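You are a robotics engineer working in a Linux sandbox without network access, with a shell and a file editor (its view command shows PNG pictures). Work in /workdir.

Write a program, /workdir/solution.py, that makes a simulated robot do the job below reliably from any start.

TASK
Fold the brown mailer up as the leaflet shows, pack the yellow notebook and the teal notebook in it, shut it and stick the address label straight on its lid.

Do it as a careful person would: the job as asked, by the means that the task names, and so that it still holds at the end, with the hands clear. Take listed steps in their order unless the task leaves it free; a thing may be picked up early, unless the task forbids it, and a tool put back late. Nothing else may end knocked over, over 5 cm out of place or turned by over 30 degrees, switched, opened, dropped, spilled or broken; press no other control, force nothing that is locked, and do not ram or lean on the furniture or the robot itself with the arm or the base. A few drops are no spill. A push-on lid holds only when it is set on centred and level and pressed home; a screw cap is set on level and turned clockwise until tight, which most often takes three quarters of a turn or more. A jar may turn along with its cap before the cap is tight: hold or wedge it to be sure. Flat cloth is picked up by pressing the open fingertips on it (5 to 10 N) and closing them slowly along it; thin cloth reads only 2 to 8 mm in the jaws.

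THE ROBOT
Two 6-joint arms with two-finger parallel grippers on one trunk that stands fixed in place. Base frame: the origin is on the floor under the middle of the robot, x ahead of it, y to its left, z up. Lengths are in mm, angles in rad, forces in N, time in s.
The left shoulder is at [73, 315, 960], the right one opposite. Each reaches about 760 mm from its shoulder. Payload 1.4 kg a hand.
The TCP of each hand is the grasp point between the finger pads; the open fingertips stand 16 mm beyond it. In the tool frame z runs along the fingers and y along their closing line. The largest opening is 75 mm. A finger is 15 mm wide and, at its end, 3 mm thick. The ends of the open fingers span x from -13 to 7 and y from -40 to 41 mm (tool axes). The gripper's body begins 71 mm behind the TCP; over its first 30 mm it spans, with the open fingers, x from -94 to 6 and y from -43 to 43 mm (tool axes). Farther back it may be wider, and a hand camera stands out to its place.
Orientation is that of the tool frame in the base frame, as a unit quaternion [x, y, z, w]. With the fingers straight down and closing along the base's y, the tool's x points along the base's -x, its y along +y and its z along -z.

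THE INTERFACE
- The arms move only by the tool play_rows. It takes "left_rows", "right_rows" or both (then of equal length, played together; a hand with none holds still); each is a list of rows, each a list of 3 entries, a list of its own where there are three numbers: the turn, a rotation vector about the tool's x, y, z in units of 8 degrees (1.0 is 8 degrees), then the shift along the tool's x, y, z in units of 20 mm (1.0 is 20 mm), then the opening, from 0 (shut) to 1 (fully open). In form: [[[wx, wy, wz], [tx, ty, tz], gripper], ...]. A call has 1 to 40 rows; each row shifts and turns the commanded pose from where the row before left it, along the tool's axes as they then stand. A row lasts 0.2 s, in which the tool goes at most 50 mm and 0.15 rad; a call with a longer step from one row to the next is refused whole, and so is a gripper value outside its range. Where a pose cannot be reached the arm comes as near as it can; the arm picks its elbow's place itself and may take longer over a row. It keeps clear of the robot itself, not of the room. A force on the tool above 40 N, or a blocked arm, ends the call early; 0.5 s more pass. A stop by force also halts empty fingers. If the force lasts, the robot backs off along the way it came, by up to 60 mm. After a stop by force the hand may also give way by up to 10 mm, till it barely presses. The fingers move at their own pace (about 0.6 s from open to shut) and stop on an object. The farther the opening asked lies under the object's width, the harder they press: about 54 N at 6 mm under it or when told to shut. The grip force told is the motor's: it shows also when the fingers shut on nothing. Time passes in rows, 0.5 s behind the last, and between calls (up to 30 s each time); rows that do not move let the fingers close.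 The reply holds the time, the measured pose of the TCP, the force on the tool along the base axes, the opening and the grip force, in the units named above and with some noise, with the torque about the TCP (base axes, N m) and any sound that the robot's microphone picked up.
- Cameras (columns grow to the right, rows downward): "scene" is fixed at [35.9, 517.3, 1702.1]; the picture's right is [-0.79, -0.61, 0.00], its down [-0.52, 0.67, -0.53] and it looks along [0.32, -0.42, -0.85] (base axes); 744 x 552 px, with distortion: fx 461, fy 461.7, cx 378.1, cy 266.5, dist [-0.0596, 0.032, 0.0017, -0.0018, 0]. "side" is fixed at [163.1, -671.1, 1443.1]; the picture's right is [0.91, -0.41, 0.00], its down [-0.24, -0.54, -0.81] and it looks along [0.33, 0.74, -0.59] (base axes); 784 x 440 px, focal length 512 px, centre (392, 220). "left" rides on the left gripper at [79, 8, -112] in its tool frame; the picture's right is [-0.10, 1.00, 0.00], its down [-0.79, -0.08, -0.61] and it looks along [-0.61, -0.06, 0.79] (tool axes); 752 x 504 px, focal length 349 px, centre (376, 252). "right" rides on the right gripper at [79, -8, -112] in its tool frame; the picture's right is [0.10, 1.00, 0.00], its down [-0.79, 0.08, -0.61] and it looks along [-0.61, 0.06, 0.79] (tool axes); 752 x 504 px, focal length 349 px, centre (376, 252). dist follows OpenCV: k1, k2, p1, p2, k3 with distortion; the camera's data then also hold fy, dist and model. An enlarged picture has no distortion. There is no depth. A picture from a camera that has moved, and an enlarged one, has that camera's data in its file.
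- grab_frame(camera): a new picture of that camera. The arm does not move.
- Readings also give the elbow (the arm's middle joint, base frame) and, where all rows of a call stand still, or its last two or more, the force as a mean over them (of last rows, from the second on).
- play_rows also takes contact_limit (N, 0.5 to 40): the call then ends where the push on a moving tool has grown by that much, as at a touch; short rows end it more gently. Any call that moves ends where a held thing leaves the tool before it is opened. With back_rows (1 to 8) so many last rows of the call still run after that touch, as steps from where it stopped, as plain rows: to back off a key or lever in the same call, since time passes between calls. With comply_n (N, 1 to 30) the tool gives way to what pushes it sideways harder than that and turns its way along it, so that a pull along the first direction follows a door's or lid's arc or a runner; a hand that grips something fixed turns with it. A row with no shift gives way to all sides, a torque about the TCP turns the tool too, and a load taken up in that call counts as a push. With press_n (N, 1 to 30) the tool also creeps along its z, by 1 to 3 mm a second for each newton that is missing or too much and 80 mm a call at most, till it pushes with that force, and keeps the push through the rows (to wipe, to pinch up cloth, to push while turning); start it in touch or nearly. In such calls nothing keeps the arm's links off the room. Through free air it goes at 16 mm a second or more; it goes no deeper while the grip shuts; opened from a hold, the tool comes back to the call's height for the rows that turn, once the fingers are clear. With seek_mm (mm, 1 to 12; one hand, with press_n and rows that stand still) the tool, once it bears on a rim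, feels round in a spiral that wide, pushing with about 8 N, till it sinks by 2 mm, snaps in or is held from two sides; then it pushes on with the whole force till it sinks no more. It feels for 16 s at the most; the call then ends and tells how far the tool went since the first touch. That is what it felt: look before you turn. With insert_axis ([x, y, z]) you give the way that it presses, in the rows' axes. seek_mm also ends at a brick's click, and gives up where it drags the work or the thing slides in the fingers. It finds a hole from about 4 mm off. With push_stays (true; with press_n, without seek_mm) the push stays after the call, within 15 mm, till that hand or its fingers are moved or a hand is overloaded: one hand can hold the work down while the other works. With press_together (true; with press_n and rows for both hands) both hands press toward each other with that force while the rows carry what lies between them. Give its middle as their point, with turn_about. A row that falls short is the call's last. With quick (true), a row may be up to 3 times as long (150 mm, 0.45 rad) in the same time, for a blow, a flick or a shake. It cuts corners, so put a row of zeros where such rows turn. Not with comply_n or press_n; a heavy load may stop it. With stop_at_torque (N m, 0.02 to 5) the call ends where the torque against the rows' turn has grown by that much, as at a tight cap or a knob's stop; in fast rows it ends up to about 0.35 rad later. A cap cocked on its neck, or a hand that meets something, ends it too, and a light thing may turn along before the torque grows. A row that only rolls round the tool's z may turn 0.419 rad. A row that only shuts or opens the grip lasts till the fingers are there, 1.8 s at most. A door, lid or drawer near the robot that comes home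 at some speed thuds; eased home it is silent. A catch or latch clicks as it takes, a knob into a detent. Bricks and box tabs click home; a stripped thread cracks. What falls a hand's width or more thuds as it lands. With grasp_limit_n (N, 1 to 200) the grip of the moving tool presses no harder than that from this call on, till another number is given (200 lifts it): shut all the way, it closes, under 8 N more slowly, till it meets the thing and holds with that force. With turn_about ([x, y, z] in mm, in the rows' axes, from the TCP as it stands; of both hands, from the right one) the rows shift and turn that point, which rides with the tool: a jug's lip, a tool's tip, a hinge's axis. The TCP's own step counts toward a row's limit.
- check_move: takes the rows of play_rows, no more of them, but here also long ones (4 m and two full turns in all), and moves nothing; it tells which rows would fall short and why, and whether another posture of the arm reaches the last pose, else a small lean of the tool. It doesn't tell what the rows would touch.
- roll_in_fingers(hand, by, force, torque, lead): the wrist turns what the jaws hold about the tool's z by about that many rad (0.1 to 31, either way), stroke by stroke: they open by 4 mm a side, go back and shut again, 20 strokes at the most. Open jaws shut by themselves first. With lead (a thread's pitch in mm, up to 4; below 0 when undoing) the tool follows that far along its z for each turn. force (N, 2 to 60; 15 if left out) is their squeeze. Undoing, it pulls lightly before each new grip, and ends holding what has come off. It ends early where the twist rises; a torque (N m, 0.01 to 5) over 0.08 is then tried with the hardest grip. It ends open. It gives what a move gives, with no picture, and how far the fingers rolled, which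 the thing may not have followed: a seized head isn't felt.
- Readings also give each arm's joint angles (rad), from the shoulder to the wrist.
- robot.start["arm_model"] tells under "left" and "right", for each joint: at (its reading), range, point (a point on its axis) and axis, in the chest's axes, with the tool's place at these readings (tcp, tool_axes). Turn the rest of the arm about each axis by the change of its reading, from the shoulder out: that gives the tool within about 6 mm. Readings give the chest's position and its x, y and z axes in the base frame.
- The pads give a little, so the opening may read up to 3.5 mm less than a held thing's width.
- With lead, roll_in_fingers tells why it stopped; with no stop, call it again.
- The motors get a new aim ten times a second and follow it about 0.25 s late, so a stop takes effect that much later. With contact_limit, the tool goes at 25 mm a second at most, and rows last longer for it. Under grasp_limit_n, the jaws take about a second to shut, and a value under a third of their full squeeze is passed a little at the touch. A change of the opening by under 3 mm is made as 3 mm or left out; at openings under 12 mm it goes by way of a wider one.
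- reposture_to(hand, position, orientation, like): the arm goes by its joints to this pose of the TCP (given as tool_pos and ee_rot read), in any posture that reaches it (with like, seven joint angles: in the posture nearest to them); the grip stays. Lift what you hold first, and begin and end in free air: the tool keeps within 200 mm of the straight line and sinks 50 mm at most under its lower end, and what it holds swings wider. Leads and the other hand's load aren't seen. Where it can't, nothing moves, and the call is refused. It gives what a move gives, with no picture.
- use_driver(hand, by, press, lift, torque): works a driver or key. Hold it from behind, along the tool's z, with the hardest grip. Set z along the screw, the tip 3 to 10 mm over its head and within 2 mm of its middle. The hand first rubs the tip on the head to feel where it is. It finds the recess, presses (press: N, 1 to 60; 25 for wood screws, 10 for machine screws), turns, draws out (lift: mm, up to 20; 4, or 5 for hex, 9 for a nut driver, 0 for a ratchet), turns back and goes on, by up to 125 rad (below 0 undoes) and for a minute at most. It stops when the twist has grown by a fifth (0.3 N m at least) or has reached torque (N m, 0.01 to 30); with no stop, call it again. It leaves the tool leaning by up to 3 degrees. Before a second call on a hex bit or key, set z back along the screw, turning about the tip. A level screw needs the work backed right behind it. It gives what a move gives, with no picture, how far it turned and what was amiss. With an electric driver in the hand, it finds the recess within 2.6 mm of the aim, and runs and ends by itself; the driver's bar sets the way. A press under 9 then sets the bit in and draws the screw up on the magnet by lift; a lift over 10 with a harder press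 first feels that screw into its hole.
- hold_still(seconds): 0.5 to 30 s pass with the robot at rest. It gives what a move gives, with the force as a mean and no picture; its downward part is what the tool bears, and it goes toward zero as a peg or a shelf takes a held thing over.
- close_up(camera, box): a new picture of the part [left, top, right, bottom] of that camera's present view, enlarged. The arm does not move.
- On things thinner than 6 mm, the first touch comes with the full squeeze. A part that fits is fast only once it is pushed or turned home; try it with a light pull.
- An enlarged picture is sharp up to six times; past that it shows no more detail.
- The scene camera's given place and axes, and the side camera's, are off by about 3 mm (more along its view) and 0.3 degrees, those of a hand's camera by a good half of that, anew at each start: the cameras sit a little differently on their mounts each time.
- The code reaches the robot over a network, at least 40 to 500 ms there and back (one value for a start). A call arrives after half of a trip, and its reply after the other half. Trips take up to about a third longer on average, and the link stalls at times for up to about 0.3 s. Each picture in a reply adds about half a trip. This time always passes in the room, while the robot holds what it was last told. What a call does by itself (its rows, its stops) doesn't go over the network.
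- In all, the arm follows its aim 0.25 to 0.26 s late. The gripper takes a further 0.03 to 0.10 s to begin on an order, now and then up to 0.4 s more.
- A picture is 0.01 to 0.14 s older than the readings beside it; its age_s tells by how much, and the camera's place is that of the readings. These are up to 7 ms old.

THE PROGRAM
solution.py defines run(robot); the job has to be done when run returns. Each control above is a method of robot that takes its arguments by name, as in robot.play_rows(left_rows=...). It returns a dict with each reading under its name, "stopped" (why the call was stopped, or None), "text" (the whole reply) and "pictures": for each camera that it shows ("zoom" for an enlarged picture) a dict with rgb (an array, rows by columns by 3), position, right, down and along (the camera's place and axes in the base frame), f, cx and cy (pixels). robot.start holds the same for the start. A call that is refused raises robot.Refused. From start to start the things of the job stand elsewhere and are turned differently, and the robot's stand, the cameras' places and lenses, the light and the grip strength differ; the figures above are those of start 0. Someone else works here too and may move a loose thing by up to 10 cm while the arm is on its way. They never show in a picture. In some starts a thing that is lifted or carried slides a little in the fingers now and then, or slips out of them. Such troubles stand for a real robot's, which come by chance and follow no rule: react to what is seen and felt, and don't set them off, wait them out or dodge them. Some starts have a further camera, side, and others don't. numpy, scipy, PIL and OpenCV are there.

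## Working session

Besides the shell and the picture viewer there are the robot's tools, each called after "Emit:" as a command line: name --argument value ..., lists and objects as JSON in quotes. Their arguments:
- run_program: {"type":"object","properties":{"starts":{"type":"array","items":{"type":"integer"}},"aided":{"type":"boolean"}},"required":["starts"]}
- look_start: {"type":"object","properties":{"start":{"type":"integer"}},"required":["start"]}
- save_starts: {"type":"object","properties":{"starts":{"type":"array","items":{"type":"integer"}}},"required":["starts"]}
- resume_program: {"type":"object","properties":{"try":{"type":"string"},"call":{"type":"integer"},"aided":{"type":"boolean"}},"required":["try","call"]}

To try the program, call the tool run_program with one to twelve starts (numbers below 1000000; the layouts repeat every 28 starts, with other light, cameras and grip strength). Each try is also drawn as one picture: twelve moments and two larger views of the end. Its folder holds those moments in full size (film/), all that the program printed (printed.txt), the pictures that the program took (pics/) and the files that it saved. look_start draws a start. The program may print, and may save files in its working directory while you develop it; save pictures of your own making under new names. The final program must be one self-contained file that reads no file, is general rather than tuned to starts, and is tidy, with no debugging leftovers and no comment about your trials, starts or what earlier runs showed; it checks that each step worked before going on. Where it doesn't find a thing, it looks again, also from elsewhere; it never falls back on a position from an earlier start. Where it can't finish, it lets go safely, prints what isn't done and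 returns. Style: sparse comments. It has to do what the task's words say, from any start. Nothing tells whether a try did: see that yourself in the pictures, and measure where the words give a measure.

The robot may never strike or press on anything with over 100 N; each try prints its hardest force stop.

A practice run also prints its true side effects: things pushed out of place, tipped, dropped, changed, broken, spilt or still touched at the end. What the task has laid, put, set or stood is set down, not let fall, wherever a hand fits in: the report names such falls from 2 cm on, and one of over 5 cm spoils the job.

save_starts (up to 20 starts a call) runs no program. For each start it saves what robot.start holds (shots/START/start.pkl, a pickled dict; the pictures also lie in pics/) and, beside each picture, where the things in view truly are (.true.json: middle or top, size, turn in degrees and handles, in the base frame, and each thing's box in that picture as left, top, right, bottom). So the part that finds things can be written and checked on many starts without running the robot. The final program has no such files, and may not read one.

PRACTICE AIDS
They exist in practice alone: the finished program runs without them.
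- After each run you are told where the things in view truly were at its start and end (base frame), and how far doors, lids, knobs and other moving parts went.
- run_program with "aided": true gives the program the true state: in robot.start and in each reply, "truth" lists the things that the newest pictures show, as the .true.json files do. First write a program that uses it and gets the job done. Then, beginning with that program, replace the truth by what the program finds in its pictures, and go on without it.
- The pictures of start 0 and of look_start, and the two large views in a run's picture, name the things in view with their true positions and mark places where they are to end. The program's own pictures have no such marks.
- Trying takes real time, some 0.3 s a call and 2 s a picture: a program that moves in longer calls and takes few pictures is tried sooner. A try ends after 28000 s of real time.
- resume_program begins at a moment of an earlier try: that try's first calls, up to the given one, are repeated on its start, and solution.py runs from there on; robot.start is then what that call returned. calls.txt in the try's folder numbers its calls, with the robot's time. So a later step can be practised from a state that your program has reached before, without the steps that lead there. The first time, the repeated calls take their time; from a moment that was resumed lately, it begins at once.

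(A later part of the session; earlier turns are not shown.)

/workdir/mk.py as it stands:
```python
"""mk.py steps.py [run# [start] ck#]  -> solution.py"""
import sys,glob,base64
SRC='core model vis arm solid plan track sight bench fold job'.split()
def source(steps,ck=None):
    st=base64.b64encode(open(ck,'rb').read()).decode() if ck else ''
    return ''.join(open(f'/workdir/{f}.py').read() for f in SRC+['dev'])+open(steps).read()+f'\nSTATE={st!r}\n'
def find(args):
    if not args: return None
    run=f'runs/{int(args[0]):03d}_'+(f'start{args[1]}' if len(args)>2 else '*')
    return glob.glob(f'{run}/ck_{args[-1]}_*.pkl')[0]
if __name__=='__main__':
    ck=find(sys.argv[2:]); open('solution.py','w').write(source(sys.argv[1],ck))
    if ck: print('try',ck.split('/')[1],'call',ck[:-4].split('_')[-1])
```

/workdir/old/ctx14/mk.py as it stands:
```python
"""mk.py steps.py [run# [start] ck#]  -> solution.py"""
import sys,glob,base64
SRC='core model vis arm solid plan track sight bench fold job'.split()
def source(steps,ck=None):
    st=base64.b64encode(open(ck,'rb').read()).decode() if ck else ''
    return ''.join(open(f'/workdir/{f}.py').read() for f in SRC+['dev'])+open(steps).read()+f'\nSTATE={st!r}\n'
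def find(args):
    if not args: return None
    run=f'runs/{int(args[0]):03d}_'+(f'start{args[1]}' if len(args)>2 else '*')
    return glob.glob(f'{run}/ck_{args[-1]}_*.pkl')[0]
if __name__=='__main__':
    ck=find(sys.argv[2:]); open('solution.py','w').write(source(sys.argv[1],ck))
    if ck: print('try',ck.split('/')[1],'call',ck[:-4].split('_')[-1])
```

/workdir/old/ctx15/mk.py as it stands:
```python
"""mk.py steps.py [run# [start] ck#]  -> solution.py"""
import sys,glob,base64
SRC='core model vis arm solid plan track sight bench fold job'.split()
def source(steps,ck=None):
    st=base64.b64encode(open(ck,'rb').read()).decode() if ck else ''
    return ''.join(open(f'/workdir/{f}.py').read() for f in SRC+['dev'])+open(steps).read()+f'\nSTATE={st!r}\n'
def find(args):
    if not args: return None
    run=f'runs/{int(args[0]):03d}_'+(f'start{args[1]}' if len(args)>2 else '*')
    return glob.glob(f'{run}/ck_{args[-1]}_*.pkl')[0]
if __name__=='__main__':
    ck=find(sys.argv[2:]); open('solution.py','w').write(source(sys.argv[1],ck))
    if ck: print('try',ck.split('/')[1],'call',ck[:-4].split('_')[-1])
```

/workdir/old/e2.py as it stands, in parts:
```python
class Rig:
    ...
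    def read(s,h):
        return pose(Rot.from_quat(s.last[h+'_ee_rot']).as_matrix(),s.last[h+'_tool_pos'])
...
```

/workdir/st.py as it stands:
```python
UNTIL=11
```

```bash
cd /workdir; cat arm.py dev.py; cat n.sh
```

```text
class Arm(Chain):
    """An arm with a model of how its true pose differs from its readings."""
    MASS = np.array([0, 1.47, 0.98, 0.47, 0.4, 0.65])
    CENTRES = np.array([[0, 0, 0], [20, 0, 132], [142, 0, 318], [285, 0, 270], [265, 0, 240], [262, 0, 175.]])
    FLEX = np.radians([0, 0.07, 0.08, 0.38, 0.9, 0])
    PLAY = np.radians([0.135, 0.02, 0, 0, 0, 0.035])
    STIFF = np.array([80, 80, 80, 10, 10, 10.])
    DRAG = np.radians([0.17, 0.35, 0.25, 0.15, 0.2, 0.22])
    SIGMA = np.r_[np.radians([1.2, 1, 1, 2.5, 2.5, 2.5, 1.2, 1.2, 0.01]), 6, 6, 4, np.radians([0.15] * 3), 2, 2, 2]

    def __init__(self, hand, reading):
        super().__init__(hand)
        self.hand = hand
        self.errors = np.zeros(18)
        self.way = np.zeros(6)
        self.q = None
        self.update(reading)
        self.cmd, self.grip, self.push, self.lead = self.read.copy(), 1.0, np.zeros(3), np.zeros(6)
        self.goal, self.load, self.tip, self.rests = None, [], TIP, 20
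        s = self.s
        self.mount = pose(aim([-0.6087, -0.0609 * s, 0.7911], [-0.0995 * s, 0.995, 0]), [79.1, 7.9 * s, -112.5])

    def update(self, reading):
        h = self.hand
        q = np.delete(reading[h + '_joint angles'], 2)
        self.read = self.fk(q)
        self.width = reading[h + '_gripper_width']
        if self.q is not None:
            self.way = np.clip(self.way + (q - self.q) / 0.003, -1, 1)
        self.q = q

    def sag(self, q):
        links = np.array(self.links(q))
        R, t = links[:, :3, :3], links[:, :3, 3]
        at = np.einsum('nij,nj->ni', R, self.points) + t
        centres = np.einsum('nij,nj->ni', R, self.base + self.CENTRES) + t
        mass = np.cumsum(self.MASS[::-1])[::-1]
        moment = np.cumsum((centres * self.MASS[:, None])[::-1], 0)[::-1] - mass[:, None] * at
        return self.FLEX * 9.81e-3 * (np.cross(moment, -Z) * np.einsum('nij,nj->ni', R, self.axes)).sum(1)

    def stand(self, errors):
        return nudge(pose(None, self.base), errors[6:12]) @ pose(None, -self.base)

    def loaded(self):
        return self.q + self.sag(self.q) - self.PLAY * self.way

    def true(self, q=None, errors=None):
        """The tool's true pose for loaded joint angles (the present ones if none are given)."""
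        e = self.errors if errors is None else errors
        return self.stand(e) @ self.fk((self.loaded() if q is None else q) + e[:6])

    def bent(self):
        """The tool's true pose while it bears on something."""
        return self.true(self.loaded() - self.FLEX * self.STIFF * (self.ik(self.cmd)[0] - self.q - self.DRAG * self.way))

    def camera(self, q=None, errors=None):
        return nudge(self.true(q, errors) @ self.mount, (self.errors if errors is None else errors)[12:])

    def joints_for(self, T):
        q = self.ik(inv(self.stand(self.errors)) @ T)[0] - self.errors[:6]
        return q - self.sag(q)

    def command(self, q, push, lead):
        """The pose to command so that the joints come to q while the fingertips push with a force."""
        q = q + self.DRAG * lead
        if push.any():
            links = self.links(q)
            tip = apply(links[-1] @ self.tool, self.tip)
            torque = [np.cross(T[:3, :3] @ a, tip - apply(T, p)) @ push / 1000 for T, a, p in zip(links, self.axes, self.points)]
            q = q + (1 / self.STIFF + self.FLEX) * torque
        return self.fk(q)

    def slack(self, T):
        T = inv(self.stand(self.errors)) @ T
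        q, over = self.ik(T)
        q = q - self.errors[:6]
        return min(np.min(q - self.LO), np.min(self.HI - q), q[2] - 0.55, -over / 100 + 0.5)


class Rig:
    """Moves both arms along paths of true poses."""

    def __init__(self, robot):
        self.robot, self.reply, self.clicks = robot, robot.start, 0
        self.arms = {h: Arm(h, robot.start) for h in HANDS}

    def __getitem__(self, hand):
        return self.arms[hand]

    def send(self, aims, **options):
        """aims: per hand, one (commanded pose, opening) for each row."""
        while all(aims.values()):
            aims, rows = self.spaced(aims), {}
            for h, seq in aims.items():
                arm, rows[h + '_rows'] = self[h], []
                for T, g in seq[:40]:
                    D = inv(arm.cmd) @ T
                    rows[h + '_rows'].append([(rotvec(D[:3, :3]) / np.radians(8)).tolist(), (D[:3, 3] / 20).tolist(), float(g)])
                    arm.cmd, arm.grip = T, g
            idle = {h: arm.read for h, arm in self.arms.items() if h not in aims}
            self.take(self.robot.play_rows(**rows, **options))
            stop = self.reply['stopped']
            for h in aims:
                if f'{h} hand out of reach' in self.reply['text']:
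                    self[h].rests = 0
            if not stop:
                aims = {h: seq[40:] for h, seq in aims.items()}
                continue
            told = {h: (arm.cmd, arm.grip) for h, arm in self.arms.items()}  # a stop sets both hands' commands to where they are
            for h, arm in self.arms.items():
                arm.cmd, arm.rests = idle.get(h, arm.read).copy(), 0 if h in aims else min(arm.rests, 2)
            row = re.search(r'row (\d+)', stop)
            if row and 'left the tool' in stop and not any(arm.load for arm in self.arms.values()):
                rest = {h: seq[min(int(row[1]), len(seq)) - 1:] for h, seq in aims.items()}
                aims = {h: rest.get(h, [told[h]] * max(map(len, rest.values()))) for h in HANDS}
                continue
            for arm in self.arms.values():
                arm.goal, arm.push = None, np.zeros(3)
            raise Stuck(stop)

    def spaced(self, aims):
        """The aims with more rows put in where a step is too long."""
        out, last = {h: [] for h in aims}, {h: self[h].cmd for h in aims}
        for row in zip(*aims.values()):
            steps = [inv(last[h]) @ T for h, (T, _) in zip(aims, row)]
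            length = max(max(np.linalg.norm(D[:3, 3]) / 48, np.linalg.norm(rotvec(D[:3, :3])) / 0.145) for D in steps)
            n = 1 if length < 1 else int(1.6 * length) + 1
            for h, (T, opening) in zip(aims, row):
                out[h] += [(blend(last[h], T, k / n), opening) for k in range(1, n + 1)]
                last[h] = T
        return out

    def take(self, reply):
        self.reply = reply
        self.clicks += str(reply.get('heard')).count('click')
        for arm in self.arms.values():
            arm.update(reply)

    def drive(self, plans, rest=0, **options):
        """plans: per hand, one (joint angles, opening, push) for each row."""
        aims = {}
        for h, plan in plans.items():
            arm, aims[h] = self[h], []
            before = arm.q
            for q, opening, push in plan:
                arm.lead = np.clip(arm.lead + (q - before) / 0.003, -1, 1)
                aims[h].append((arm.command(q, push, arm.lead), opening))
                before, arm.push = q, push
            aims[h] += aims[h][-1:] * rest
        self.send(aims, **options)

    def follow(self, paths, step=12.0, turn=0.1, rest=0, **options):
        """paths: per hand, equally many stations (true pose[, opening[, push]]); the way between them is straight."""
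        now = {h: (self[h].true() if self[h].goal is None else self[h].goal, self[h].grip, self[h].push) for h in paths}
        plans = {h: [] for h in paths}
        for stations in zip(*paths.values()):
            goal = {}
            for h, s in zip(paths, stations):
                s = (s if isinstance(s, tuple) else (s,)) + (None, None)
                goal[h] = tuple(old if new is None else np.asarray(new, float) for old, new in zip(now[h], s))
            n = 1
            for h in paths:
                D = inv(now[h][0]) @ goal[h][0]
                n = max(n, np.linalg.norm(D[:3, 3]) / step, np.linalg.norm(rotvec(D[:3, :3])) / turn,
                        np.linalg.norm((goal[h][2] - now[h][2]) / [1.4, 1.4, 3.5]))
            n = int(np.ceil(n - 1e-3))
            for h in paths:
                (A, ga, fa), (B, gb, fb) = now[h], goal[h]
                plans[h] += [(self[h].joints_for(blend(A, B, s)), ga + (gb - ga) * s, fa + (fb - fa) * s) for s in np.arange(1, n + 1) / n]
            now = goal
        for h in paths:
            self[h].goal = now[h][0]
        self.drive(plans, rest, **options)

    def go(self, hand, *stations, **options):
        self.follow({hand: stations}, **options)

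    def jaws(self, hand, opening, **options):
        self.send({hand: [(self[hand].cmd, opening)]}, **options)

    def wait(self, seconds):
        self.take(self.robot.hold_still(seconds=seconds))


import pickle, time, io, base64, zlib, traceback
_out=[]
def print(*a): _out.append(' '.join(str(x) for x in a))
class Log:
    def __init__(s,robot):
        s.r=robot; s.start=robot.start; s.Refused=robot.Refused; s.n=0; s.truth={}; s.fresh=set(); s.log=[('start',{},s.strip(robot.start))]
    def strip(s,r):
        s.fresh={t['name'] for t in r.get('truth',[])}
        for t in r.get('truth',[]): s.truth[t['name']]=t
        d={k:v for k,v in r.items() if k!='pictures'}
        d['pictures']={c:{k:v for k,v in p.items() if k!='rgb'} for c,p in r.get('pictures',{}).items()}
        return d
    def __getattr__(s,n):
        f=getattr(s.r,n)
        def g(**k):
            r=f(**k); s.n+=1
            for l in r.get('text','').split('\n'):
                if 'out of reach' in l or 'sound' in l or 'stopped' in l or 'heard' in l or 'click' in l: print(f'  [{s.n}]',l[:12],'..',l[-110:])
            s.log.append((n,k,s.strip(r))); return r
        return g
def freeze(obj):
    class P(pickle.Pickler):
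        def persistent_id(s,o):
            if isinstance(o,Log): return 'robot'
            if isinstance(o,type) and globals().get(o.__name__) is o and o is not Rot: return 'c'+o.__name__
            if isinstance(o,np.ndarray) and o.size>150000: return 'big'
    b=io.BytesIO(); P(b,4).dump(obj); return zlib.compress(b.getvalue())
def thaw(data,robot):
    class U(pickle.Unpickler):
        def persistent_load(s,p): return robot if p=='robot' else None if p=='big' else globals()[p[1:]]
    return U(io.BytesIO(zlib.decompress(data))).load()
SHORT={'front wall':'front','back wall':'back','lid':'lid','tuck flap':'tuck'}
for _s,_t in (('right','R'),('left','L')):
    SHORT.update({_s+' '+a:b+_t for a,b in (('front ear','fear'),('back ear','bear'),('outer wall','outer'),('wall top','top'),('inner wall','inner'),('lid wing','wing'))})
def true_state(truth,fresh=None):
    m=truth['brown mailer']; A={}; P=[[0,0,0]]; Q=[m['centre']]
    for k,t in truth.items():
        if k[13:] in SHORT: A[SHORT[k[13:]]]=t['now']
    for k,t in truth.items():
        n=SHORT.get(k[13:])
        if n and PANELS[n][0]=='floor' and (fresh is None or k in fresh): P.append(PANELS[n][1]); Q.append(t['pivot'])
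    P,Q=np.array(P,float),np.array(Q,float); y0=np.radians(m['yaw'])
    x,_=solve(lambda x:(apply(flat_pose(*x),P)-Q)[:,:2].ravel(),[*m['centre'][:2],y0],[.1,.1,.001],(np.r_[m['centre'][:2],y0],[9,9,.015]),scale=1)
    return flat_pose(*x),A
def felt(a):
    links=a.links(a.q); tip=apply(links[-1]@a.tool,TIP)
    J=np.array([np.cross(T[:3,:3]@ax,tip-apply(T,p))/1000 for T,ax,p in zip(links,a.axes,a.points)])
    tau=a.STIFF*(a.ik(a.cmd)[0]-a.q-a.DRAG*a.way); w=1/(a.STIFF*a.DRAG)
    return np.linalg.lstsq(J*w[:,None],tau*w,rcond=None)[0]
KEYS=['x','y','yaw']+NAMES[1:]
def diff(a,b,lim=1.9): return ' '.join(f'{k}{d:+.1f}' for k,d in zip(KEYS,a-b) if abs(d)>(lim if k not in KEYS[:3] else .9))
class Dev(Job):
    G=np.eye(4); HELP=True
    def state(s):
        r=s.rig.robot; B,A=true_state(r.truth,r.fresh); return s.G@B,A
    def note(s,tag,*hands):
        r=s.rig.robot; rep=s.rig.reply; t=f"{tag} #{r.n}"
        if 'brown mailer' in r.truth and s.B is not None:
            B,A=s.state(); m=r.truth['brown mailer']
            t+=f" B=({B[0,3]:.1f},{B[1,3]:.1f},{np.degrees(yaw_of(B)):.1f}"+(f" z{m['centre'][2]:.0f} t{m['tilt']}" if m['tilt'] or m['centre'][2]>762 else '')+") "
            old=s.__dict__.setdefault('said',{})
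            t+=' '.join(f'{k}={v:.0f}' for k,v in A.items() if abs(v-old.get(k,0))>.9); old.update({k:v for k,v in A.items() if abs(v-old.get(k,0))>.9})
        for h in hands:
            a=s.rig[h]; R=s.B[:3,:3]
            e=(apply(a.true(),TIP)-apply(a.goal,TIP))@R if a.goal is not None else None
            t+=f" |{h[0]} e={e} F={felt(a)@R} w={a.width:.0f}"
        print(t)
    def begin(s,what,attempt): print(f"== {what} {attempt} #{s.rig.robot.n} t={s.rig.reply['t']:.0f} real={time.time()-T0:.0f} cpu={time.process_time():.0f}")
    def looked(s,q,fit,views,sure):
        r=s.rig.robot; t=f"look q={q:.2f} n={fit.sought.sum():.0f} {''.join(v.camera[:2] for v in views)}{'' if sure else ' unsure'}"
        LOOKS.append(dict(n=r.n,shots=[v.shot for v in views],mean=fit.mean,sigma=fit.sigma,loose=dict(s.loose),locked=list(s.locked),state=fit.state.copy(),B=s.B,angles=dict(s.angles),q=q))
        if 'brown mailer' not in r.truth: return print(t,fit.state[:3],{k:round(fit.state[KEYS.index(k)]) for k in s.loose})
        B,A=s.state(); fresh={SHORT.get(k[13:]) for k in r.fresh}
        true=np.r_[B[:2,3],fit.state[2]+np.degrees(wrap(yaw_of(B)-np.radians(fit.state[2]))),[A[n] if n in fresh and fit.sigma[KEYS.index(n)]>.5 else fit.state[KEYS.index(n)] for n in NAMES[1:]]]
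        LOOKS[-1]['true']=true; d=np.abs(fit.state-true); t+=' err: '+diff(fit.state,true)
        if s.HELP and 'brown mailer' in r.fresh and q>.6 and (d[:3].max()>6 or d[3:].max()>12): fit.state[:]=true; t+=' OVERRIDE'
        s.note(t)
    def glanced(s,t): print(f'glance {t.found.sum():.0f}/{t.sought.sum():.0f}',diff(t.state,t.mean))
    def found(s,what,T,seen):
        r=s.rig.robot; t=f'found {what} #{r.n} {T[:3,3]} {np.degrees(yaw_of(T)):.1f} {np.round(np.array(seen,float),2).tolist()}'
        if 'label' in what and 'address label' in r.truth:
            l=r.truth['address label']; c=apply(s.G,l['centre']); p=T[:3,3]+(73.5*Z if what in('label','label near') else 0)
            t+=f" err {p-c} {np.degrees(wrap(yaw_of(T)-yaw_of(s.G)-np.radians(l['yaw']))):.1f}"
        if 'holder' in what:
            for c in s.waiting:
                if c+' notebook' in r.truth: t+=f" {c} {(apply(T,SLOTS[c])-apply(s.G,r.truth[c+' notebook']['centre']))@T[:3,:3]}"
        print(t)
    def told(s,name):
        t=s.rig.robot.truth.get(name+' notebook'); return f"{apply(inv(s.B)@s.G,t['centre'])} tilt{t['tilt']}" if t else ''
    def told_label(s):
        t=s.rig.robot.truth.get('address label')
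        if not t or 'brown mailer' not in s.rig.robot.truth: return ''
        B=inv(s.G)@s.state()[0]; return f"L{apply(inv(B),t['centre'])} yaw{np.degrees(wrap(np.radians(t['yaw'])-yaw_of(B))):.0f} tilt{t['tilt']}"
    def find_holder(s,views=()):
        r=s.rig.robot
        if len(views) and 'brown mailer' in r.truth: s.G=s.B@inv(true_state(r.truth)[0]); print('G',(s.B-true_state(r.truth)[0])[:2,3],np.degrees(yaw_of(s.G)).round(2))
        Job.find_holder(s,views)
_shoot=Eyes.shoot
def shoot(eyes,camera,*a,**k):
    v=_shoot(eyes,camera,*a,**k); r=eyes.robot; v.shot=len(SHOTS)
    SHOTS.append(dict(n=r.n,camera=camera,T=v.T,gain=v.gain,hidden=np.packbits(v.hidden>0),q={h:(eyes.rig[h].q,eyes.rig[h].width,eyes.rig[h].errors) for h in HANDS},truth=dict(r.truth),fresh=r.fresh))
    return v
Mover.wall=500; Arm.rests=3; Job.laid=False
SHOTS=[]; LOOKS=[]; Eyes.shoot=shoot; T0=time.time(); UNTIL=None
def keep(robot,job):
    pickle.dump(robot.log,open('log.pkl','wb')); open('shots.pkl','wb').write(zlib.compress(pickle.dumps((SHOTS,job and job.G,LOOKS)))); open('notes.txt','w').write('\n'.join(_out)+'\n')
def run(robot):
    robot=Log(robot); job=None
    try:
        if STATE:
            job,robot.n,robot.truth=thaw(base64.b64decode(STATE),robot); job.rig.take(robot.start); robot.strip(robot.start)
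        else: job=Dev(robot)
        for k,step in enumerate(job.steps()):
            if step[1](): continue
            if UNTIL and k>UNTIL: break
            job.step(*step)
            if not k: print('rim',job.rig.rim,'depth',job.depth,job.rig.depth)
            job.rig.take(robot.hold_still(seconds=.5))
            open(f'ck_{k}_{robot.n}.pkl','wb').write(freeze((job,robot.n,robot.truth)))
        job.rig.clear(); job.begin('END',0); job.note(job.told_label()+job.told('teal')+job.told('yellow'))
    except Stuck as e: print('STUCK',e)
    except Exception: print(traceback.format_exc()[-1200:])
    finally: keep(robot,job)
# n.sh run start [width]
python3 - /workdir/runs/0$1_start$2/notes.txt ${3:-190} <<'P'
import sys,re
last=None
for l in open(sys.argv[1]):
    l=re.sub(r' t=\d+','',l.rstrip()); m=re.search(r'B=\([^)]*\)',l)
    if m:
        if m[0]==last: l=l.replace(m[0],'')
        last=m[0]
    print(re.sub(r' +',' ',l).replace('[ ','[')[:int(sys.argv[2])])
P
```

```bash
cd /workdir; echo 'Dev.HELP=False' > st.py; python mk.py st.py; wc -c solution.py; python -c "import ast;ast.parse(open('solution.py').read())"
```

```text
128679 solution.py
```

Emit:
run_program --starts '[13,20,27,12,21,26]' --aided true

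```text
start 13: the program ran to its end; ended at 907 s after 352 calls; force stops 0; side effects: none; picture: runs/070_start13/film.png
truly, at the start (base frame, mm): brown mailer middle [544.0, -162.0, 761.0], turned 109.0 degrees; yellow notebook middle [426.0, 253.0, 815.0], turned 180.0 degrees; brown mailer inside top [540.0, -163.0, 763.0], turned 109.0 degrees; teal notebook middle [421.0, 197.0, 815.0], turned 180.0 degrees; address label middle [545.0, -441.0, 835.0], turned -120.0 degrees; brown mailer right lid wing middle [345.0, -121.0, 761.0], turned to 0.0 degrees (shut 90.0, open 0.0); brown mailer right back ear middle [422.0, -75.0, 761.0], turned to 0.0 degrees (shut 90.0, open 0.0); sample holder middle [423.0, 225.0, 776.0], turned -95.0 degrees; brown mailer right inner wall middle [485.0, 5.0, 761.0], turned to 0.0 degrees (shut 90.0, open 0.0); brown mailer right wall top middle [494.0, -20.0, 761.0], turned to 0.0 degrees (shut 90.0, open 0.0); brown mailer right outer wall middle [503.0, -46.0, 761.0], turned to 0.0 degrees (shut 90.0, open 0.0); brown mailer left lid wing middle [414.0, -318.0, 761.0], turned to 0.0 degrees (shut 90.0, open 0.0); brown mailer tuck flap middle [305.0, -246.0, 761.0], turned to -0.0 degrees (shut 90.0, open 0.0); brown mailer lid middle [382.0, -219.0, 761.0], turned to 0.0 degrees (shut 90.0, open 0.0); brown mailer back wall middle [462.0, -190.0, 761.0], turned to 0.0 degrees (shut 90.0, open 0.0); brown mailer right front ear middle [583.0, -18.0, 761.0], turned to -0.0 degrees (shut 90.0, open 0.0)
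truly, at the end (base frame, mm): brown mailer middle [406.0, -118.0, 761.0], turned -100.0 degrees; yellow notebook middle [426.0, 253.0, 815.0], turned 180.0 degrees; brown mailer inside top [409.0, -119.0, 763.0], turned -100.0 degrees; teal notebook middle [421.0, 197.0, 815.0], turned 180.0 degrees; address label middle [545.0, -441.0, 835.0], turned -120.0 degrees; brown mailer left lid wing middle [486.0, -27.0, 873.0], turned to 0.1 degrees (shut 90.0, open 0.0); brown mailer left front ear middle [360.0, 13.0, 784.0], turned to -8.8 degrees (shut 90.0, open 0.0); brown mailer left inner wall middle [436.0, 54.0, 771.0], turned to -0.8 degrees (shut 90.0, open 0.0); brown mailer tuck flap middle [468.0, -130.0, 952.0], turned to 1.3 degrees (shut 90.0, open 0.0); brown mailer left wall top middle [431.0, 29.0, 763.0], turned to 17.9 degrees (shut 90.0, open 0.0); brown mailer left back ear middle [457.0, -29.0, 785.0], turned to 86.6 degrees (shut 90.0, open 0.0); brown mailer left outer wall middle [426.0, 2.0, 762.0], turned to 0.0 degrees (shut 90.0, open 0.0); brown mailer lid middle [468.0, -129.0, 870.0], turned to 0.7 degrees (shut 90.0, open 0.0); sample holder middle [423.0, 225.0, 776.0], turned -95.0 degrees; brown mailer right lid wing middle [450.0, -232.0, 873.0], turned to 0.0 degrees (shut 90.0, open 0.0); brown mailer front wall middle [343.0, -108.0, 785.0], turned to 87.8 degrees (shut 90.0, open 0.0)
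truly, parts that move: brown mailer right lid wing turns from 90 (shut) to 0 (open) degrees: 0 at the start, 0 to 0 on the way, 0 at the end; brown mailer right back ear turns from 90 (shut) to 0 (open) degrees: 0 at the start, -31.6 to 143.9 on the way, 89.5 at the end; brown mailer right inner wall turns from 90 (shut) to 0 (open) degrees: 0 at the start, 0 to 110.5 on the way, 99.1 at the end; brown mailer right wall top turns from 90 (shut) to 0 (open) degrees: 0 at the start, 0 to 98.1 on the way, 79.9 at the end; brown mailer right outer wall turns from 90 (shut) to 0 (open) degrees: 0 at the start, 0 to 90.6 on the way, 89.5 at the end; brown mailer left lid wing turns from 90 (shut) to 0 (open) degrees: 0 at the start, 0 to 0.1 on the way, 0.1 at the end; brown mailer tuck flap turns from 90 (shut) to 0 (open) degrees: -0 at the start, -0 to 3.2 on the way, 1.3 at the end; brown mailer lid turns from 90 (shut) to 0 (open) degrees: 0 at the start, -0.4 to 14.7 on the way, 0.7 at the end

start 20: the program ran to its end; ended at 445 s after 153 calls; force stops 0; side effects: none; picture: runs/070_start20/film.png
truly, at the start (base frame, mm): brown mailer middle [528.0, -68.0, 761.0], turned 47.0 degrees; yellow notebook middle [546.0, 218.0, 815.0], turned 0.0 degrees; brown mailer inside top [526.0, -66.0, 763.0], turned 47.0 degrees; teal notebook middle [564.0, 165.0, 815.0], turned 0.0 degrees; address label middle [490.0, -404.0, 835.0], turned -121.0 degrees; brown mailer left back ear middle [383.0, -100.0, 761.0], turned to 0.0 degrees (shut 90.0, open 0.0); brown mailer left lid wing middle [330.0, -27.0, 761.0], turned to 0.0 degrees (shut 90.0, open 0.0); brown mailer left inner wall middle [408.0, -198.0, 761.0], turned to 0.0 degrees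 (shut 90.0, open 0.0); brown mailer tuck flap middle [343.0, 104.0, 761.0], turned to 0.0 degrees (shut 90.0, open 0.0); brown mailer left wall top middle [427.0, -178.0, 761.0], turned to 0.0 degrees (shut 90.0, open 0.0); brown mailer left outer wall middle [445.0, -158.0, 761.0], turned to 0.0 degrees (shut 90.0, open 0.0); brown mailer lid middle [403.0, 48.0, 761.0], turned to -0.0 degrees (shut 90.0, open 0.0); brown mailer back wall middle [465.0, -9.0, 761.0], turned to -0.0 degrees (shut 90.0, open 0.0); brown mailer left front ear middle [508.0, -216.0, 761.0], turned to -0.0 degrees (shut 90.0, open 0.0); brown mailer right lid wing middle [472.0, 126.0, 761.0], turned to 0.0 degrees (shut 90.0, open 0.0); brown mailer front wall middle [592.0, -127.0, 761.0], turned to 0.0 degrees (shut 90.0, open 0.0)
truly, at the end (base frame, mm): brown mailer middle [428.0, -152.0, 761.0], turned -83.0 degrees; yellow notebook middle [546.0, 218.0, 815.0], turned 0.0 degrees; brown mailer inside top [432.0, -152.0, 763.0], turned -83.0 degrees; teal notebook middle [564.0, 165.0, 815.0], turned 0.0 degrees; address label middle [490.0, -404.0, 835.0], turned -121.0 degrees; brown mailer tuck flap middle [535.0, -139.0, 946.0], turned to 1.3 degrees (shut 90.0, open 0.0); brown mailer lid middle [516.0, -141.0, 867.0], turned to -0.1 degrees (shut 90.0, open 0.0); brown mailer left lid wing middle [503.0, -37.0, 870.0], turned to 0.0 degrees (shut 90.0, open 0.0); brown mailer right lid wing middle [530.0, -244.0, 870.0], turned to 0.1 degrees (shut 90.0, open 0.0); brown mailer front wall middle [343.0, -164.0, 767.0], turned to 13.7 degrees (shut 90.0, open 0.0); brown mailer back wall middle [496.0, -144.0, 785.0], turned to 76.0 degrees (shut 90.0, open 0.0); brown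 mailer left front ear middle [328.0, -42.0, 767.0], turned to -0.3 degrees (shut 90.0, open 0.0); brown mailer left outer wall middle [412.0, -31.0, 762.0], turned to 0.9 degrees (shut 90.0, open 0.0); brown mailer right front ear middle [360.0, -285.0, 767.0], turned to -0.2 degrees (shut 90.0, open 0.0); brown mailer left back ear middle [485.0, -22.0, 782.0], turned to -11.5 degrees (shut 90.0, open 0.0); brown mailer right outer wall middle [444.0, -274.0, 762.0], turned to 0.2 degrees (shut 90.0, open 0.0)
truly, parts that move: brown mailer left back ear turns from 90 (shut) to 0 (open) degrees: 0 at the start, -29.6 to 0.1 on the way, -11.5 at the end; brown mailer left lid wing turns from 90 (shut) to 0 (open) degrees: 0 at the start, 0 to 0 on the way, 0 at the end; brown mailer left inner wall turns from 90 (shut) to 0 (open) degrees: 0 at the start, 0 to 1 on the way, 1 at the end; brown mailer tuck flap turns from 90 (shut) to 0 (open) degrees: 0 at the start, 0 to 3.1 on the way, 1.3 at the end; brown mailer left wall top turns from 90 (shut) to 0 (open) degrees: 0 at the start, 0 to 1.3 on the way, 0.6 at the end; brown mailer left outer wall turns from 90 (shut) to 0 (open) degrees: 0 at the start, 0 to 2.7 on the way, 0.9 at the end; brown mailer lid turns from 90 (shut) to 0 (open) degrees: -0 at the start, -0.1 to 14.5 on the way, -0.1 at the end; brown mailer back wall turns from 90 (shut) to 0 (open) degrees: -0 at the start, -0 to 147 on the way, 76 at the end

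start 27: the program ran to its end; ended at 872 s after 326 calls; force stops 1, the hardest at 40 N; side effects: sampler right side is still touched; sampler right inner is still touched; sampler front is still touched; picture: runs/070_start27/film.png
truly, at the start (base frame, mm): brown mailer middle [442.0, -94.0, 761.0], turned 66.0 degrees; yellow notebook middle [582.0, 235.0, 815.0], turned 180.0 degrees; brown mailer inside top [439.0, -92.0, 763.0], turned 66.0 degrees; teal notebook middle [589.0, 180.0, 815.0], turned 180.0 degrees; address label middle [461.0, -432.0, 835.0], turned -128.0 degrees; brown mailer left back ear middle [315.0, -172.0, 761.0], turned to 0.0 degrees (shut 90.0, open 0.0); brown mailer right lid wing middle [325.0, 71.0, 761.0], turned to 0.0 degrees (shut 90.0, open 0.0); brown mailer left lid wing middle [241.0, -120.0, 761.0], turned to 0.0 degrees (shut 90.0, open 0.0); brown mailer tuck flap middle [211.0, 8.0, 761.0], turned to -0.0 degrees (shut 90.0, open 0.0); brown mailer lid middle [285.0, -25.0, 761.0], turned to -0.0 degrees (shut 90.0, open 0.0); brown mailer left outer wall middle [393.0, -206.0, 761.0], turned to 0.0 degrees (shut 90.0, open 0.0); brown mailer left wall top middle [382.0, -231.0, 761.0], turned to 0.0 degrees (shut 90.0, open 0.0); brown mailer back wall middle [363.0, -59.0, 761.0], turned to -0.0 degrees (shut 90.0, open 0.0); brown mailer left inner wall middle [371.0, -256.0, 761.0], turned to 0.0 degrees (shut 90.0, open 0.0); brown mailer right back ear middle [413.0, 52.0, 761.0], turned to 0.0 degrees (shut 90.0, open 0.0); brown mailer left front ear middle [471.0, -240.0, 761.0], turned to -0.0 degrees (shut 90.0, open 0.0)
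truly, at the end (base frame, mm): brown mailer middle [388.0, 12.0, 980.0], turned -113.0 degrees; yellow notebook middle [582.0, 235.0, 815.0], turned 180.0 degrees; brown mailer inside top [391.0, 13.0, 978.0], turned -113.0 degrees; teal notebook middle [589.0, 180.0, 815.0], turned 180.0 degrees; address label middle [461.0, -432.0, 835.0], turned -128.0 degrees; brown mailer right front ear middle [354.0, -78.0, 938.0], turned to 89.9 degrees (shut 90.0, open 0.0); brown mailer right wall top middle [396.0, -79.0, 924.0], turned to 58.2 degrees (shut 90.0, open 0.0); brown mailer right inner wall middle [382.0, -63.0, 919.0], turned to 121.1 degrees (shut 90.0, open 0.0); brown mailer right outer wall middle [378.0, -64.0, 914.0], turned to 90.6 degrees (shut 90.0, open 0.0); brown mailer right back ear middle [406.0, -47.0, 895.0], turned to 89.9 degrees (shut 90.0, open 0.0); brown mailer front wall middle [358.0, -31.0, 1025.0], turned to 84.8 degrees (shut 90.0, open 0.0); brown mailer right lid wing middle [486.0, -95.0, 893.0], turned to 0.1 degrees (shut 90.0, open 0.0); brown mailer back wall middle [449.0, 23.0, 950.0], turned to 84.7 degrees (shut 90.0, open 0.0); brown mailer left back ear middle [483.0, 100.0, 1038.0], turned to -10.7 degrees (shut 90.0, open 0.0); brown mailer left outer wall middle [419.0, 86.0, 1072.0], turned to -0.8 degrees (shut 90.0, open 0.0); brown mailer lid middle [511.0, -31.0, 971.0], turned to -0.5 degrees (shut 90.0, open 0.0)
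truly, parts that move: brown mailer left back ear turns from 90 (shut) to 0 (open) degrees: 0 at the start, -27.3 to 0.1 on the way, -10.7 at the end; brown mailer right lid wing turns from 90 (shut) to 0 (open) degrees: 0 at the start, 0 to 0.1 on the way, 0.1 at the end; brown mailer left lid wing turns from 90 (shut) to 0 (open) degrees: 0 at the start, 0 to 0 on the way, 0 at the end; brown mailer tuck flap turns from 90 (shut) to 0 (open) degrees: -0 at the start, -0 to 3.1 on the way, 1.2 at the end; brown mailer lid turns from 90 (shut) to 0 (open) degrees: -0 at the start, -1.7 to 14.7 on the way, -0.5 at the end; brown mailer left outer wall turns from 90 (shut) to 0 (open) degrees: 0 at the start, -0.8 to 1.8 on the way, -0.8 at the end; brown mailer left wall top turns from 90 (shut) to 0 (open) degrees: 0 at the start, 0 to 0.6 on the way, 0.6 at the end; brown mailer back wall turns from 90 (shut) to 0 (open) degrees: -0 at the start, -0 to 145.8 on the way, 84.7 at the end

start 12: the program ran to its end; ended at 1317 s after 521 calls; force stops 0; side effects: none; picture: runs/070_start12/film.png
truly, at the start (base frame, mm): brown mailer middle [425.0, -58.0, 761.0], turned -9.0 degrees; yellow notebook middle [470.0, 321.0, 815.0], turned 0.0 degrees; brown mailer inside top [426.0, -54.0, 763.0], turned -9.0 degrees; teal notebook middle [471.0, 265.0, 815.0], turned 0.0 degrees; address label middle [393.0, -377.0, 835.0], turned -82.0 degrees; brown mailer left front ear middle [292.0, -124.0, 761.0], turned to -0.0 degrees (shut 90.0, open 0.0); brown mailer left outer wall middle [304.0, -40.0, 761.0], turned to 0.0 degrees (shut 90.0, open 0.0); brown mailer left wall top middle [277.0, -35.0, 761.0], turned to 0.0 degrees (shut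 90.0, open 0.0); brown mailer front wall middle [412.0, -143.0, 761.0], turned to 0.0 degrees (shut 90.0, open 0.0); brown mailer left inner wall middle [251.0, -31.0, 761.0], turned to 0.0 degrees (shut 90.0, open 0.0); brown mailer left back ear middle [317.0, 45.0, 761.0], turned to 0.0 degrees (shut 90.0, open 0.0); brown mailer left lid wing middle [348.0, 130.0, 761.0], turned to 0.0 degrees (shut 90.0, open 0.0); brown mailer back wall middle [438.0, 28.0, 761.0], turned to -0.0 degrees (shut 90.0, open 0.0); brown mailer right front ear middle [533.0, -161.0, 761.0], turned to -0.0 degrees (shut 90.0, open 0.0); brown mailer right outer wall middle [546.0, -76.0, 761.0], turned to 0.0 degrees (shut 90.0, open 0.0); brown mailer lid middle [451.0, 112.0, 761.0], turned to -0.0 degrees (shut 90.0, open 0.0)
truly, at the end (base frame, mm): brown mailer middle [403.0, -50.0, 761.0], turned -92.0 degrees; yellow notebook middle [416.0, -53.0, 774.0], turned -1.0 degrees; brown mailer inside top [407.0, -50.0, 763.0], turned -92.0 degrees; teal notebook middle [416.0, -49.0, 767.0], turned -1.0 degrees; address label middle [399.0, -49.0, 809.0], turned -92.0 degrees; label feeder middle [433.0, -371.0, 797.0], turned -82.0 degrees; sample holder middle [470.0, 293.0, 776.0], turned -89.0 degrees; brown mailer right wall top middle [400.0, -145.0, 810.0], turned to 80.4 degrees (shut 90.0, open 0.0); brown mailer right front ear middle [365.0, -144.0, 785.0], turned to 89.5 degrees (shut 90.0, open 0.0); brown mailer right outer wall middle [400.0, -148.0, 786.0], turned to 89.5 degrees (shut 90.0, open 0.0); brown mailer right inner wall middle [400.0, -141.0, 787.0], turned to 98.7 degrees (shut 90.0, open 0.0); brown mailer right lid wing middle [399.0, -136.0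, 790.0], turned to 91.5 degrees (shut 90.0, open 0.0); brown mailer right back ear middle [435.0, -146.0, 784.0], turned to 89.6 degrees (shut 90.0, open 0.0); brown mailer lid middle [403.0, -50.0, 807.0], turned to 90.8 degrees (shut 90.0, open 0.0); brown mailer front wall middle [340.0, -48.0, 785.0], turned to 89.2 degrees (shut 90.0, open 0.0); brown mailer tuck flap middle [343.0, -48.0, 784.0], turned to 88.7 degrees (shut 90.0, open 0.0)
truly, parts that move: brown mailer left front ear turns from 90 (shut) to 0 (open) degrees: -0 at the start, -22 to 146.8 on the way, 89.5 at the end; brown mailer left outer wall turns from 90 (shut) to 0 (open) degrees: 0 at the start, 0 to 90.6 on the way, 89.5 at the end; brown mailer left wall top turns from 90 (shut) to 0 (open) degrees: 0 at the start, 0 to 98.8 on the way, 79.7 at the end; brown mailer front wall turns from 90 (shut) to 0 (open) degrees: 0 at the start, 0 to 144 on the way, 89.2 at the end; brown mailer left inner wall turns from 90 (shut) to 0 (open) degrees: 0 at the start, 0 to 108.4 on the way, 99.3 at the end; brown mailer left back ear turns from 90 (shut) to 0 (open) degrees: 0 at the start, -27.9 to 148.5 on the way, 89.6 at the end; brown mailer left lid wing turns from 90 (shut) to 0 (open) degrees: 0 at the start, 0 to 153 on the way, 91 at the end; brown mailer back wall turns from 90 (shut) to 0 (open) degrees: -0 at the start, -0 to 146.2 on the way, 91.3 at the end

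start 21: the program ran to its end; ended at 1613 s after 558 calls; force stops 0; side effects: none; picture: runs/070_start21/film.png
truly, at the start (base frame, mm): brown mailer middle [340.0, -13.0, 761.0], turned -104.0 degrees; yellow notebook middle [358.0, 367.0, 815.0], turned 180.0 degrees; brown mailer inside top [344.0, -14.0, 763.0], turned -104.0 degrees; teal notebook middle [385.0, 318.0, 815.0], turned 180.0 degrees; address label middle [489.0, -255.0, 835.0], turned -76.0 degrees; brown mailer left front ear middle [287.0, 127.0, 762.0], turned to -0.0 degrees (shut 90.0, open 0.0); brown mailer left wall top middle [377.0, 132.0, 761.0], turned to 0.0 degrees (shut 90.0, open 0.0); brown mailer left inner wall middle [383.0, 159.0, 761.0], turned to 0.0 degrees (shut 90.0, open 0.0); brown mailer left outer wall middle [370.0, 106.0, 762.0], turned to -0.0 degrees (shut 90.0, open 0.0); brown mailer front wall middle [256.0, 8.0, 762.0], turned to 0.0 degrees (shut 90.0, open 0.0); brown mailer right front ear middle [227.0, -110.0, 761.0], turned to 0.0 degrees (shut 90.0, open 0.0); brown mailer right outer wall middle [310.0, -131.0, 761.0], turned to 0.0 degrees (shut 90.0, open 0.0); brown mailer right wall top middle [303.0, -158.0, 761.0], turned to 0.0 degrees (shut 90.0, open 0.0); brown mailer left back ear middle [453.0, 85.0, 761.0], turned to 0.0 degrees (shut 90.0, open 0.0); sample holder middle [371.0, 343.0, 776.0], turned -61.0 degrees; brown mailer right inner wall middle [296.0, -184.0, 761.0], turned to 0.0 degrees (shut 90.0, open 0.0)
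truly, at the end (base frame, mm): brown mailer middle [405.0, -12.0, 761.0], turned -90.0 degrees; yellow notebook middle [419.0, -25.0, 774.0], turned 1.0 degrees; teal notebook middle [419.0, -14.0, 767.0], turned 0.0 degrees; address label middle [404.0, -11.0, 809.0], turned -89.0 degrees; sample holder middle [371.0, 343.0, 776.0], turned -61.0 degrees; label feeder middle [529.0, -245.0, 797.0], turned -76.0 degrees; brown mailer right wall top middle [406.0, -108.0, 810.0], turned to 85.6 degrees (shut 90.0, open 0.0); brown mailer right front ear middle [370.0, -108.0, 785.0], turned to 89.5 degrees (shut 90.0, open 0.0); brown mailer right outer wall middle [406.0, -111.0, 786.0], turned to 89.4 degrees (shut 90.0, open 0.0); brown mailer right inner wall middle [406.0, -104.0, 786.0], turned to 93.5 degrees (shut 90.0, open 0.0); brown mailer right lid wing middle [404.0, -100.0, 790.0], turned to 88.6 degrees (shut 90.0, open 0.0); brown mailer left wall top middle [404.0, 83.0, 810.0], turned to 84.7 degrees (shut 90.0, open 0.0); brown mailer left front ear middle [369.0, 82.0, 785.0], turned to 89.5 degrees (shut 90.0, open 0.0); brown mailer left outer wall middle [404.0, 86.0, 786.0], turned to 89.4 degrees (shut 90.0, open 0.0); brown mailer right back ear middle [440.0, -107.0, 784.0], turned to 89.6 degrees (shut 90.0, open 0.0); brown mailer left inner wall middle [404.0, 79.0, 787.0], turned to 94.4 degrees (shut 90.0, open 0.0)
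truly, parts that move: brown mailer left front ear turns from 90 (shut) to 0 (open) degrees: -0 at the start, -25.4 to 152.2 on the way, 89.5 at the end; brown mailer left wall top turns from 90 (shut) to 0 (open) degrees: 0 at the start, 0 to 99 on the way, 84.7 at the end; brown mailer left inner wall turns from 90 (shut) to 0 (open) degrees: 0 at the start, 0 to 110.1 on the way, 94.4 at the end; brown mailer left outer wall turns from 90 (shut) to 0 (open) degrees: -0 at the start, -0 to 90.6 on the way, 89.4 at the end; brown mailer front wall turns from 90 (shut) to 0 (open) degrees: 0 at the start, 0 to 145.2 on the way, 89.2 at the end; brown mailer right front ear turns from 90 (shut) to 0 (open) degrees: 0 at the start, -25.4 to 149.6 on the way, 89.5 at the end; brown mailer right outer wall turns from 90 (shut) to 0 (open) degrees: 0 at the start, 0 to 90.6 on the way, 89.4 at the end; brown mailer right wall top turns from 90 (shut) to 0 (open) degrees: 0 at the start, 0 to 98.8 on the way, 85.6 at the end

start 26: the program ran to its end; ended at 1209 s after 394 calls; force stops 0; side effects: sampler left front ear is still touched; sampler right inner is still touched; picture: runs/070_start26/film.png
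truly, at the start (base frame, mm): brown mailer middle [468.0, -71.0, 761.0], turned -39.0 degrees; yellow notebook middle [450.0, 269.0, 815.0], turned 0.0 degrees; brown mailer inside top [470.0, -67.0, 763.0], turned -39.0 degrees; teal notebook middle [471.0, 218.0, 815.0], turned 0.0 degrees; address label middle [381.0, -324.0, 835.0], turned -61.0 degrees; brown mailer left front ear middle [319.0, -61.0, 761.0], turned to -0.0 degrees (shut 90.0, open 0.0); brown mailer left inner wall middle [330.0, 40.0, 761.0], turned to 0.0 degrees (shut 90.0, open 0.0); brown mailer left wall top middle [351.0, 23.0, 761.0], turned to 0.0 degrees (shut 90.0, open 0.0); brown mailer left outer wall middle [372.0, 6.0, 761.0], turned to 0.0 degrees (shut 90.0, open 0.0); brown mailer front wall middle [414.0, -138.0, 761.0], turned to 0.0 degrees (shut 90.0, open 0.0); brown mailer left back ear middle [426.0, 73.0, 761.0], turned to 0.0 degrees (shut 90.0, open 0.0); brown mailer left lid wing middle [495.0, 131.0, 761.0], turned to 0.0 degrees (shut 90.0, open 0.0); label feeder middle [417.0, -305.0, 797.0], turned -61.0 degrees; sample holder middle [461.0, 244.0, 776.0], turned -67.0 degrees; brown mailer right front ear middle [510.0, -214.0, 761.0], turned to -0.0 degrees (shut 90.0, open 0.0); brown mailer back wall middle [522.0, -3.0, 761.0], turned to -0.0 degrees (shut 90.0, open 0.0)
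truly, at the end (base frame, mm): brown mailer middle [285.0, 113.0, 844.0], turned -66.0 degrees; yellow notebook middle [453.0, 288.0, 815.0], turned 14.0 degrees; brown mailer inside top [289.0, 115.0, 844.0], turned -66.0 degrees; teal notebook middle [470.0, 234.0, 815.0], turned 118.0 degrees; address label middle [381.0, -324.0, 835.0], turned -61.0 degrees; brown mailer right inner wall middle [351.0, -19.0, 934.0], turned to -9.4 degrees (shut 90.0, open 0.0); brown mailer right wall top middle [342.0, -4.0, 914.0], turned to 19.8 degrees (shut 90.0, open 0.0); brown mailer lid middle [358.0, 183.0, 928.0], turned to 0.6 degrees (shut 90.0, open 0.0); brown mailer right outer wall middle [332.0, 14.0, 896.0], turned to 17.0 degrees (shut 90.0, open 0.0); brown mailer tuck flap middle [369.0, 220.0, 1000.0], turned to 1.4 degrees (shut 90.0, open 0.0); brown mailer right front ear middle [284.0, 29.0, 916.0], turned to 83.0 degrees (shut 90.0, open 0.0); brown mailer right back ear middle [358.0, 54.0, 897.0], turned to 84.3 degrees (shut 90.0, open 0.0); brown mailer left lid wing middle [319.0, 273.0, 891.0], turned to -0.4 degrees (shut 90.0, open 0.0); brown mailer back wall middle [347.0, 145.0, 853.0], turned to 83.5 degrees (shut 90.0, open 0.0); brown mailer right lid wing middle [398.0, 96.0, 969.0], turned to 0.0 degrees (shut 90.0, open 0.0); brown mailer front wall middle [222.0, 100.0, 878.0], turned to 73.9 degrees (shut 90.0, open 0.0)
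truly, parts that move: brown mailer left front ear turns from 90 (shut) to 0 (open) degrees: -0 at the start, -22.3 to -0 on the way, -9.1 at the end; brown mailer left inner wall turns from 90 (shut) to 0 (open) degrees: 0 at the start, 0 to 0.1 on the way, 0.1 at the end; brown mailer left wall top turns from 90 (shut) to 0 (open) degrees: 0 at the start, 0 to 0.2 on the way, 0.2 at the end; brown mailer left outer wall turns from 90 (shut) to 0 (open) degrees: 0 at the start, 0 to 1.6 on the way, 1.6 at the end; brown mailer front wall turns from 90 (shut) to 0 (open) degrees: 0 at the start, 0 to 144.1 on the way, 73.9 at the end; brown mailer left back ear turns from 90 (shut) to 0 (open) degrees: 0 at the start, -32.7 to 0.1 on the way, -15.9 at the end; brown mailer left lid wing turns from 90 (shut) to 0 (open) degrees: 0 at the start, -0.5 to 0.1 on the way, -0.4 at the end; brown mailer right front ear turns from 90 (shut) to 0 (open) degrees: -0 at the start, -22.3 to 150.9 on the way, 83 at the end
```

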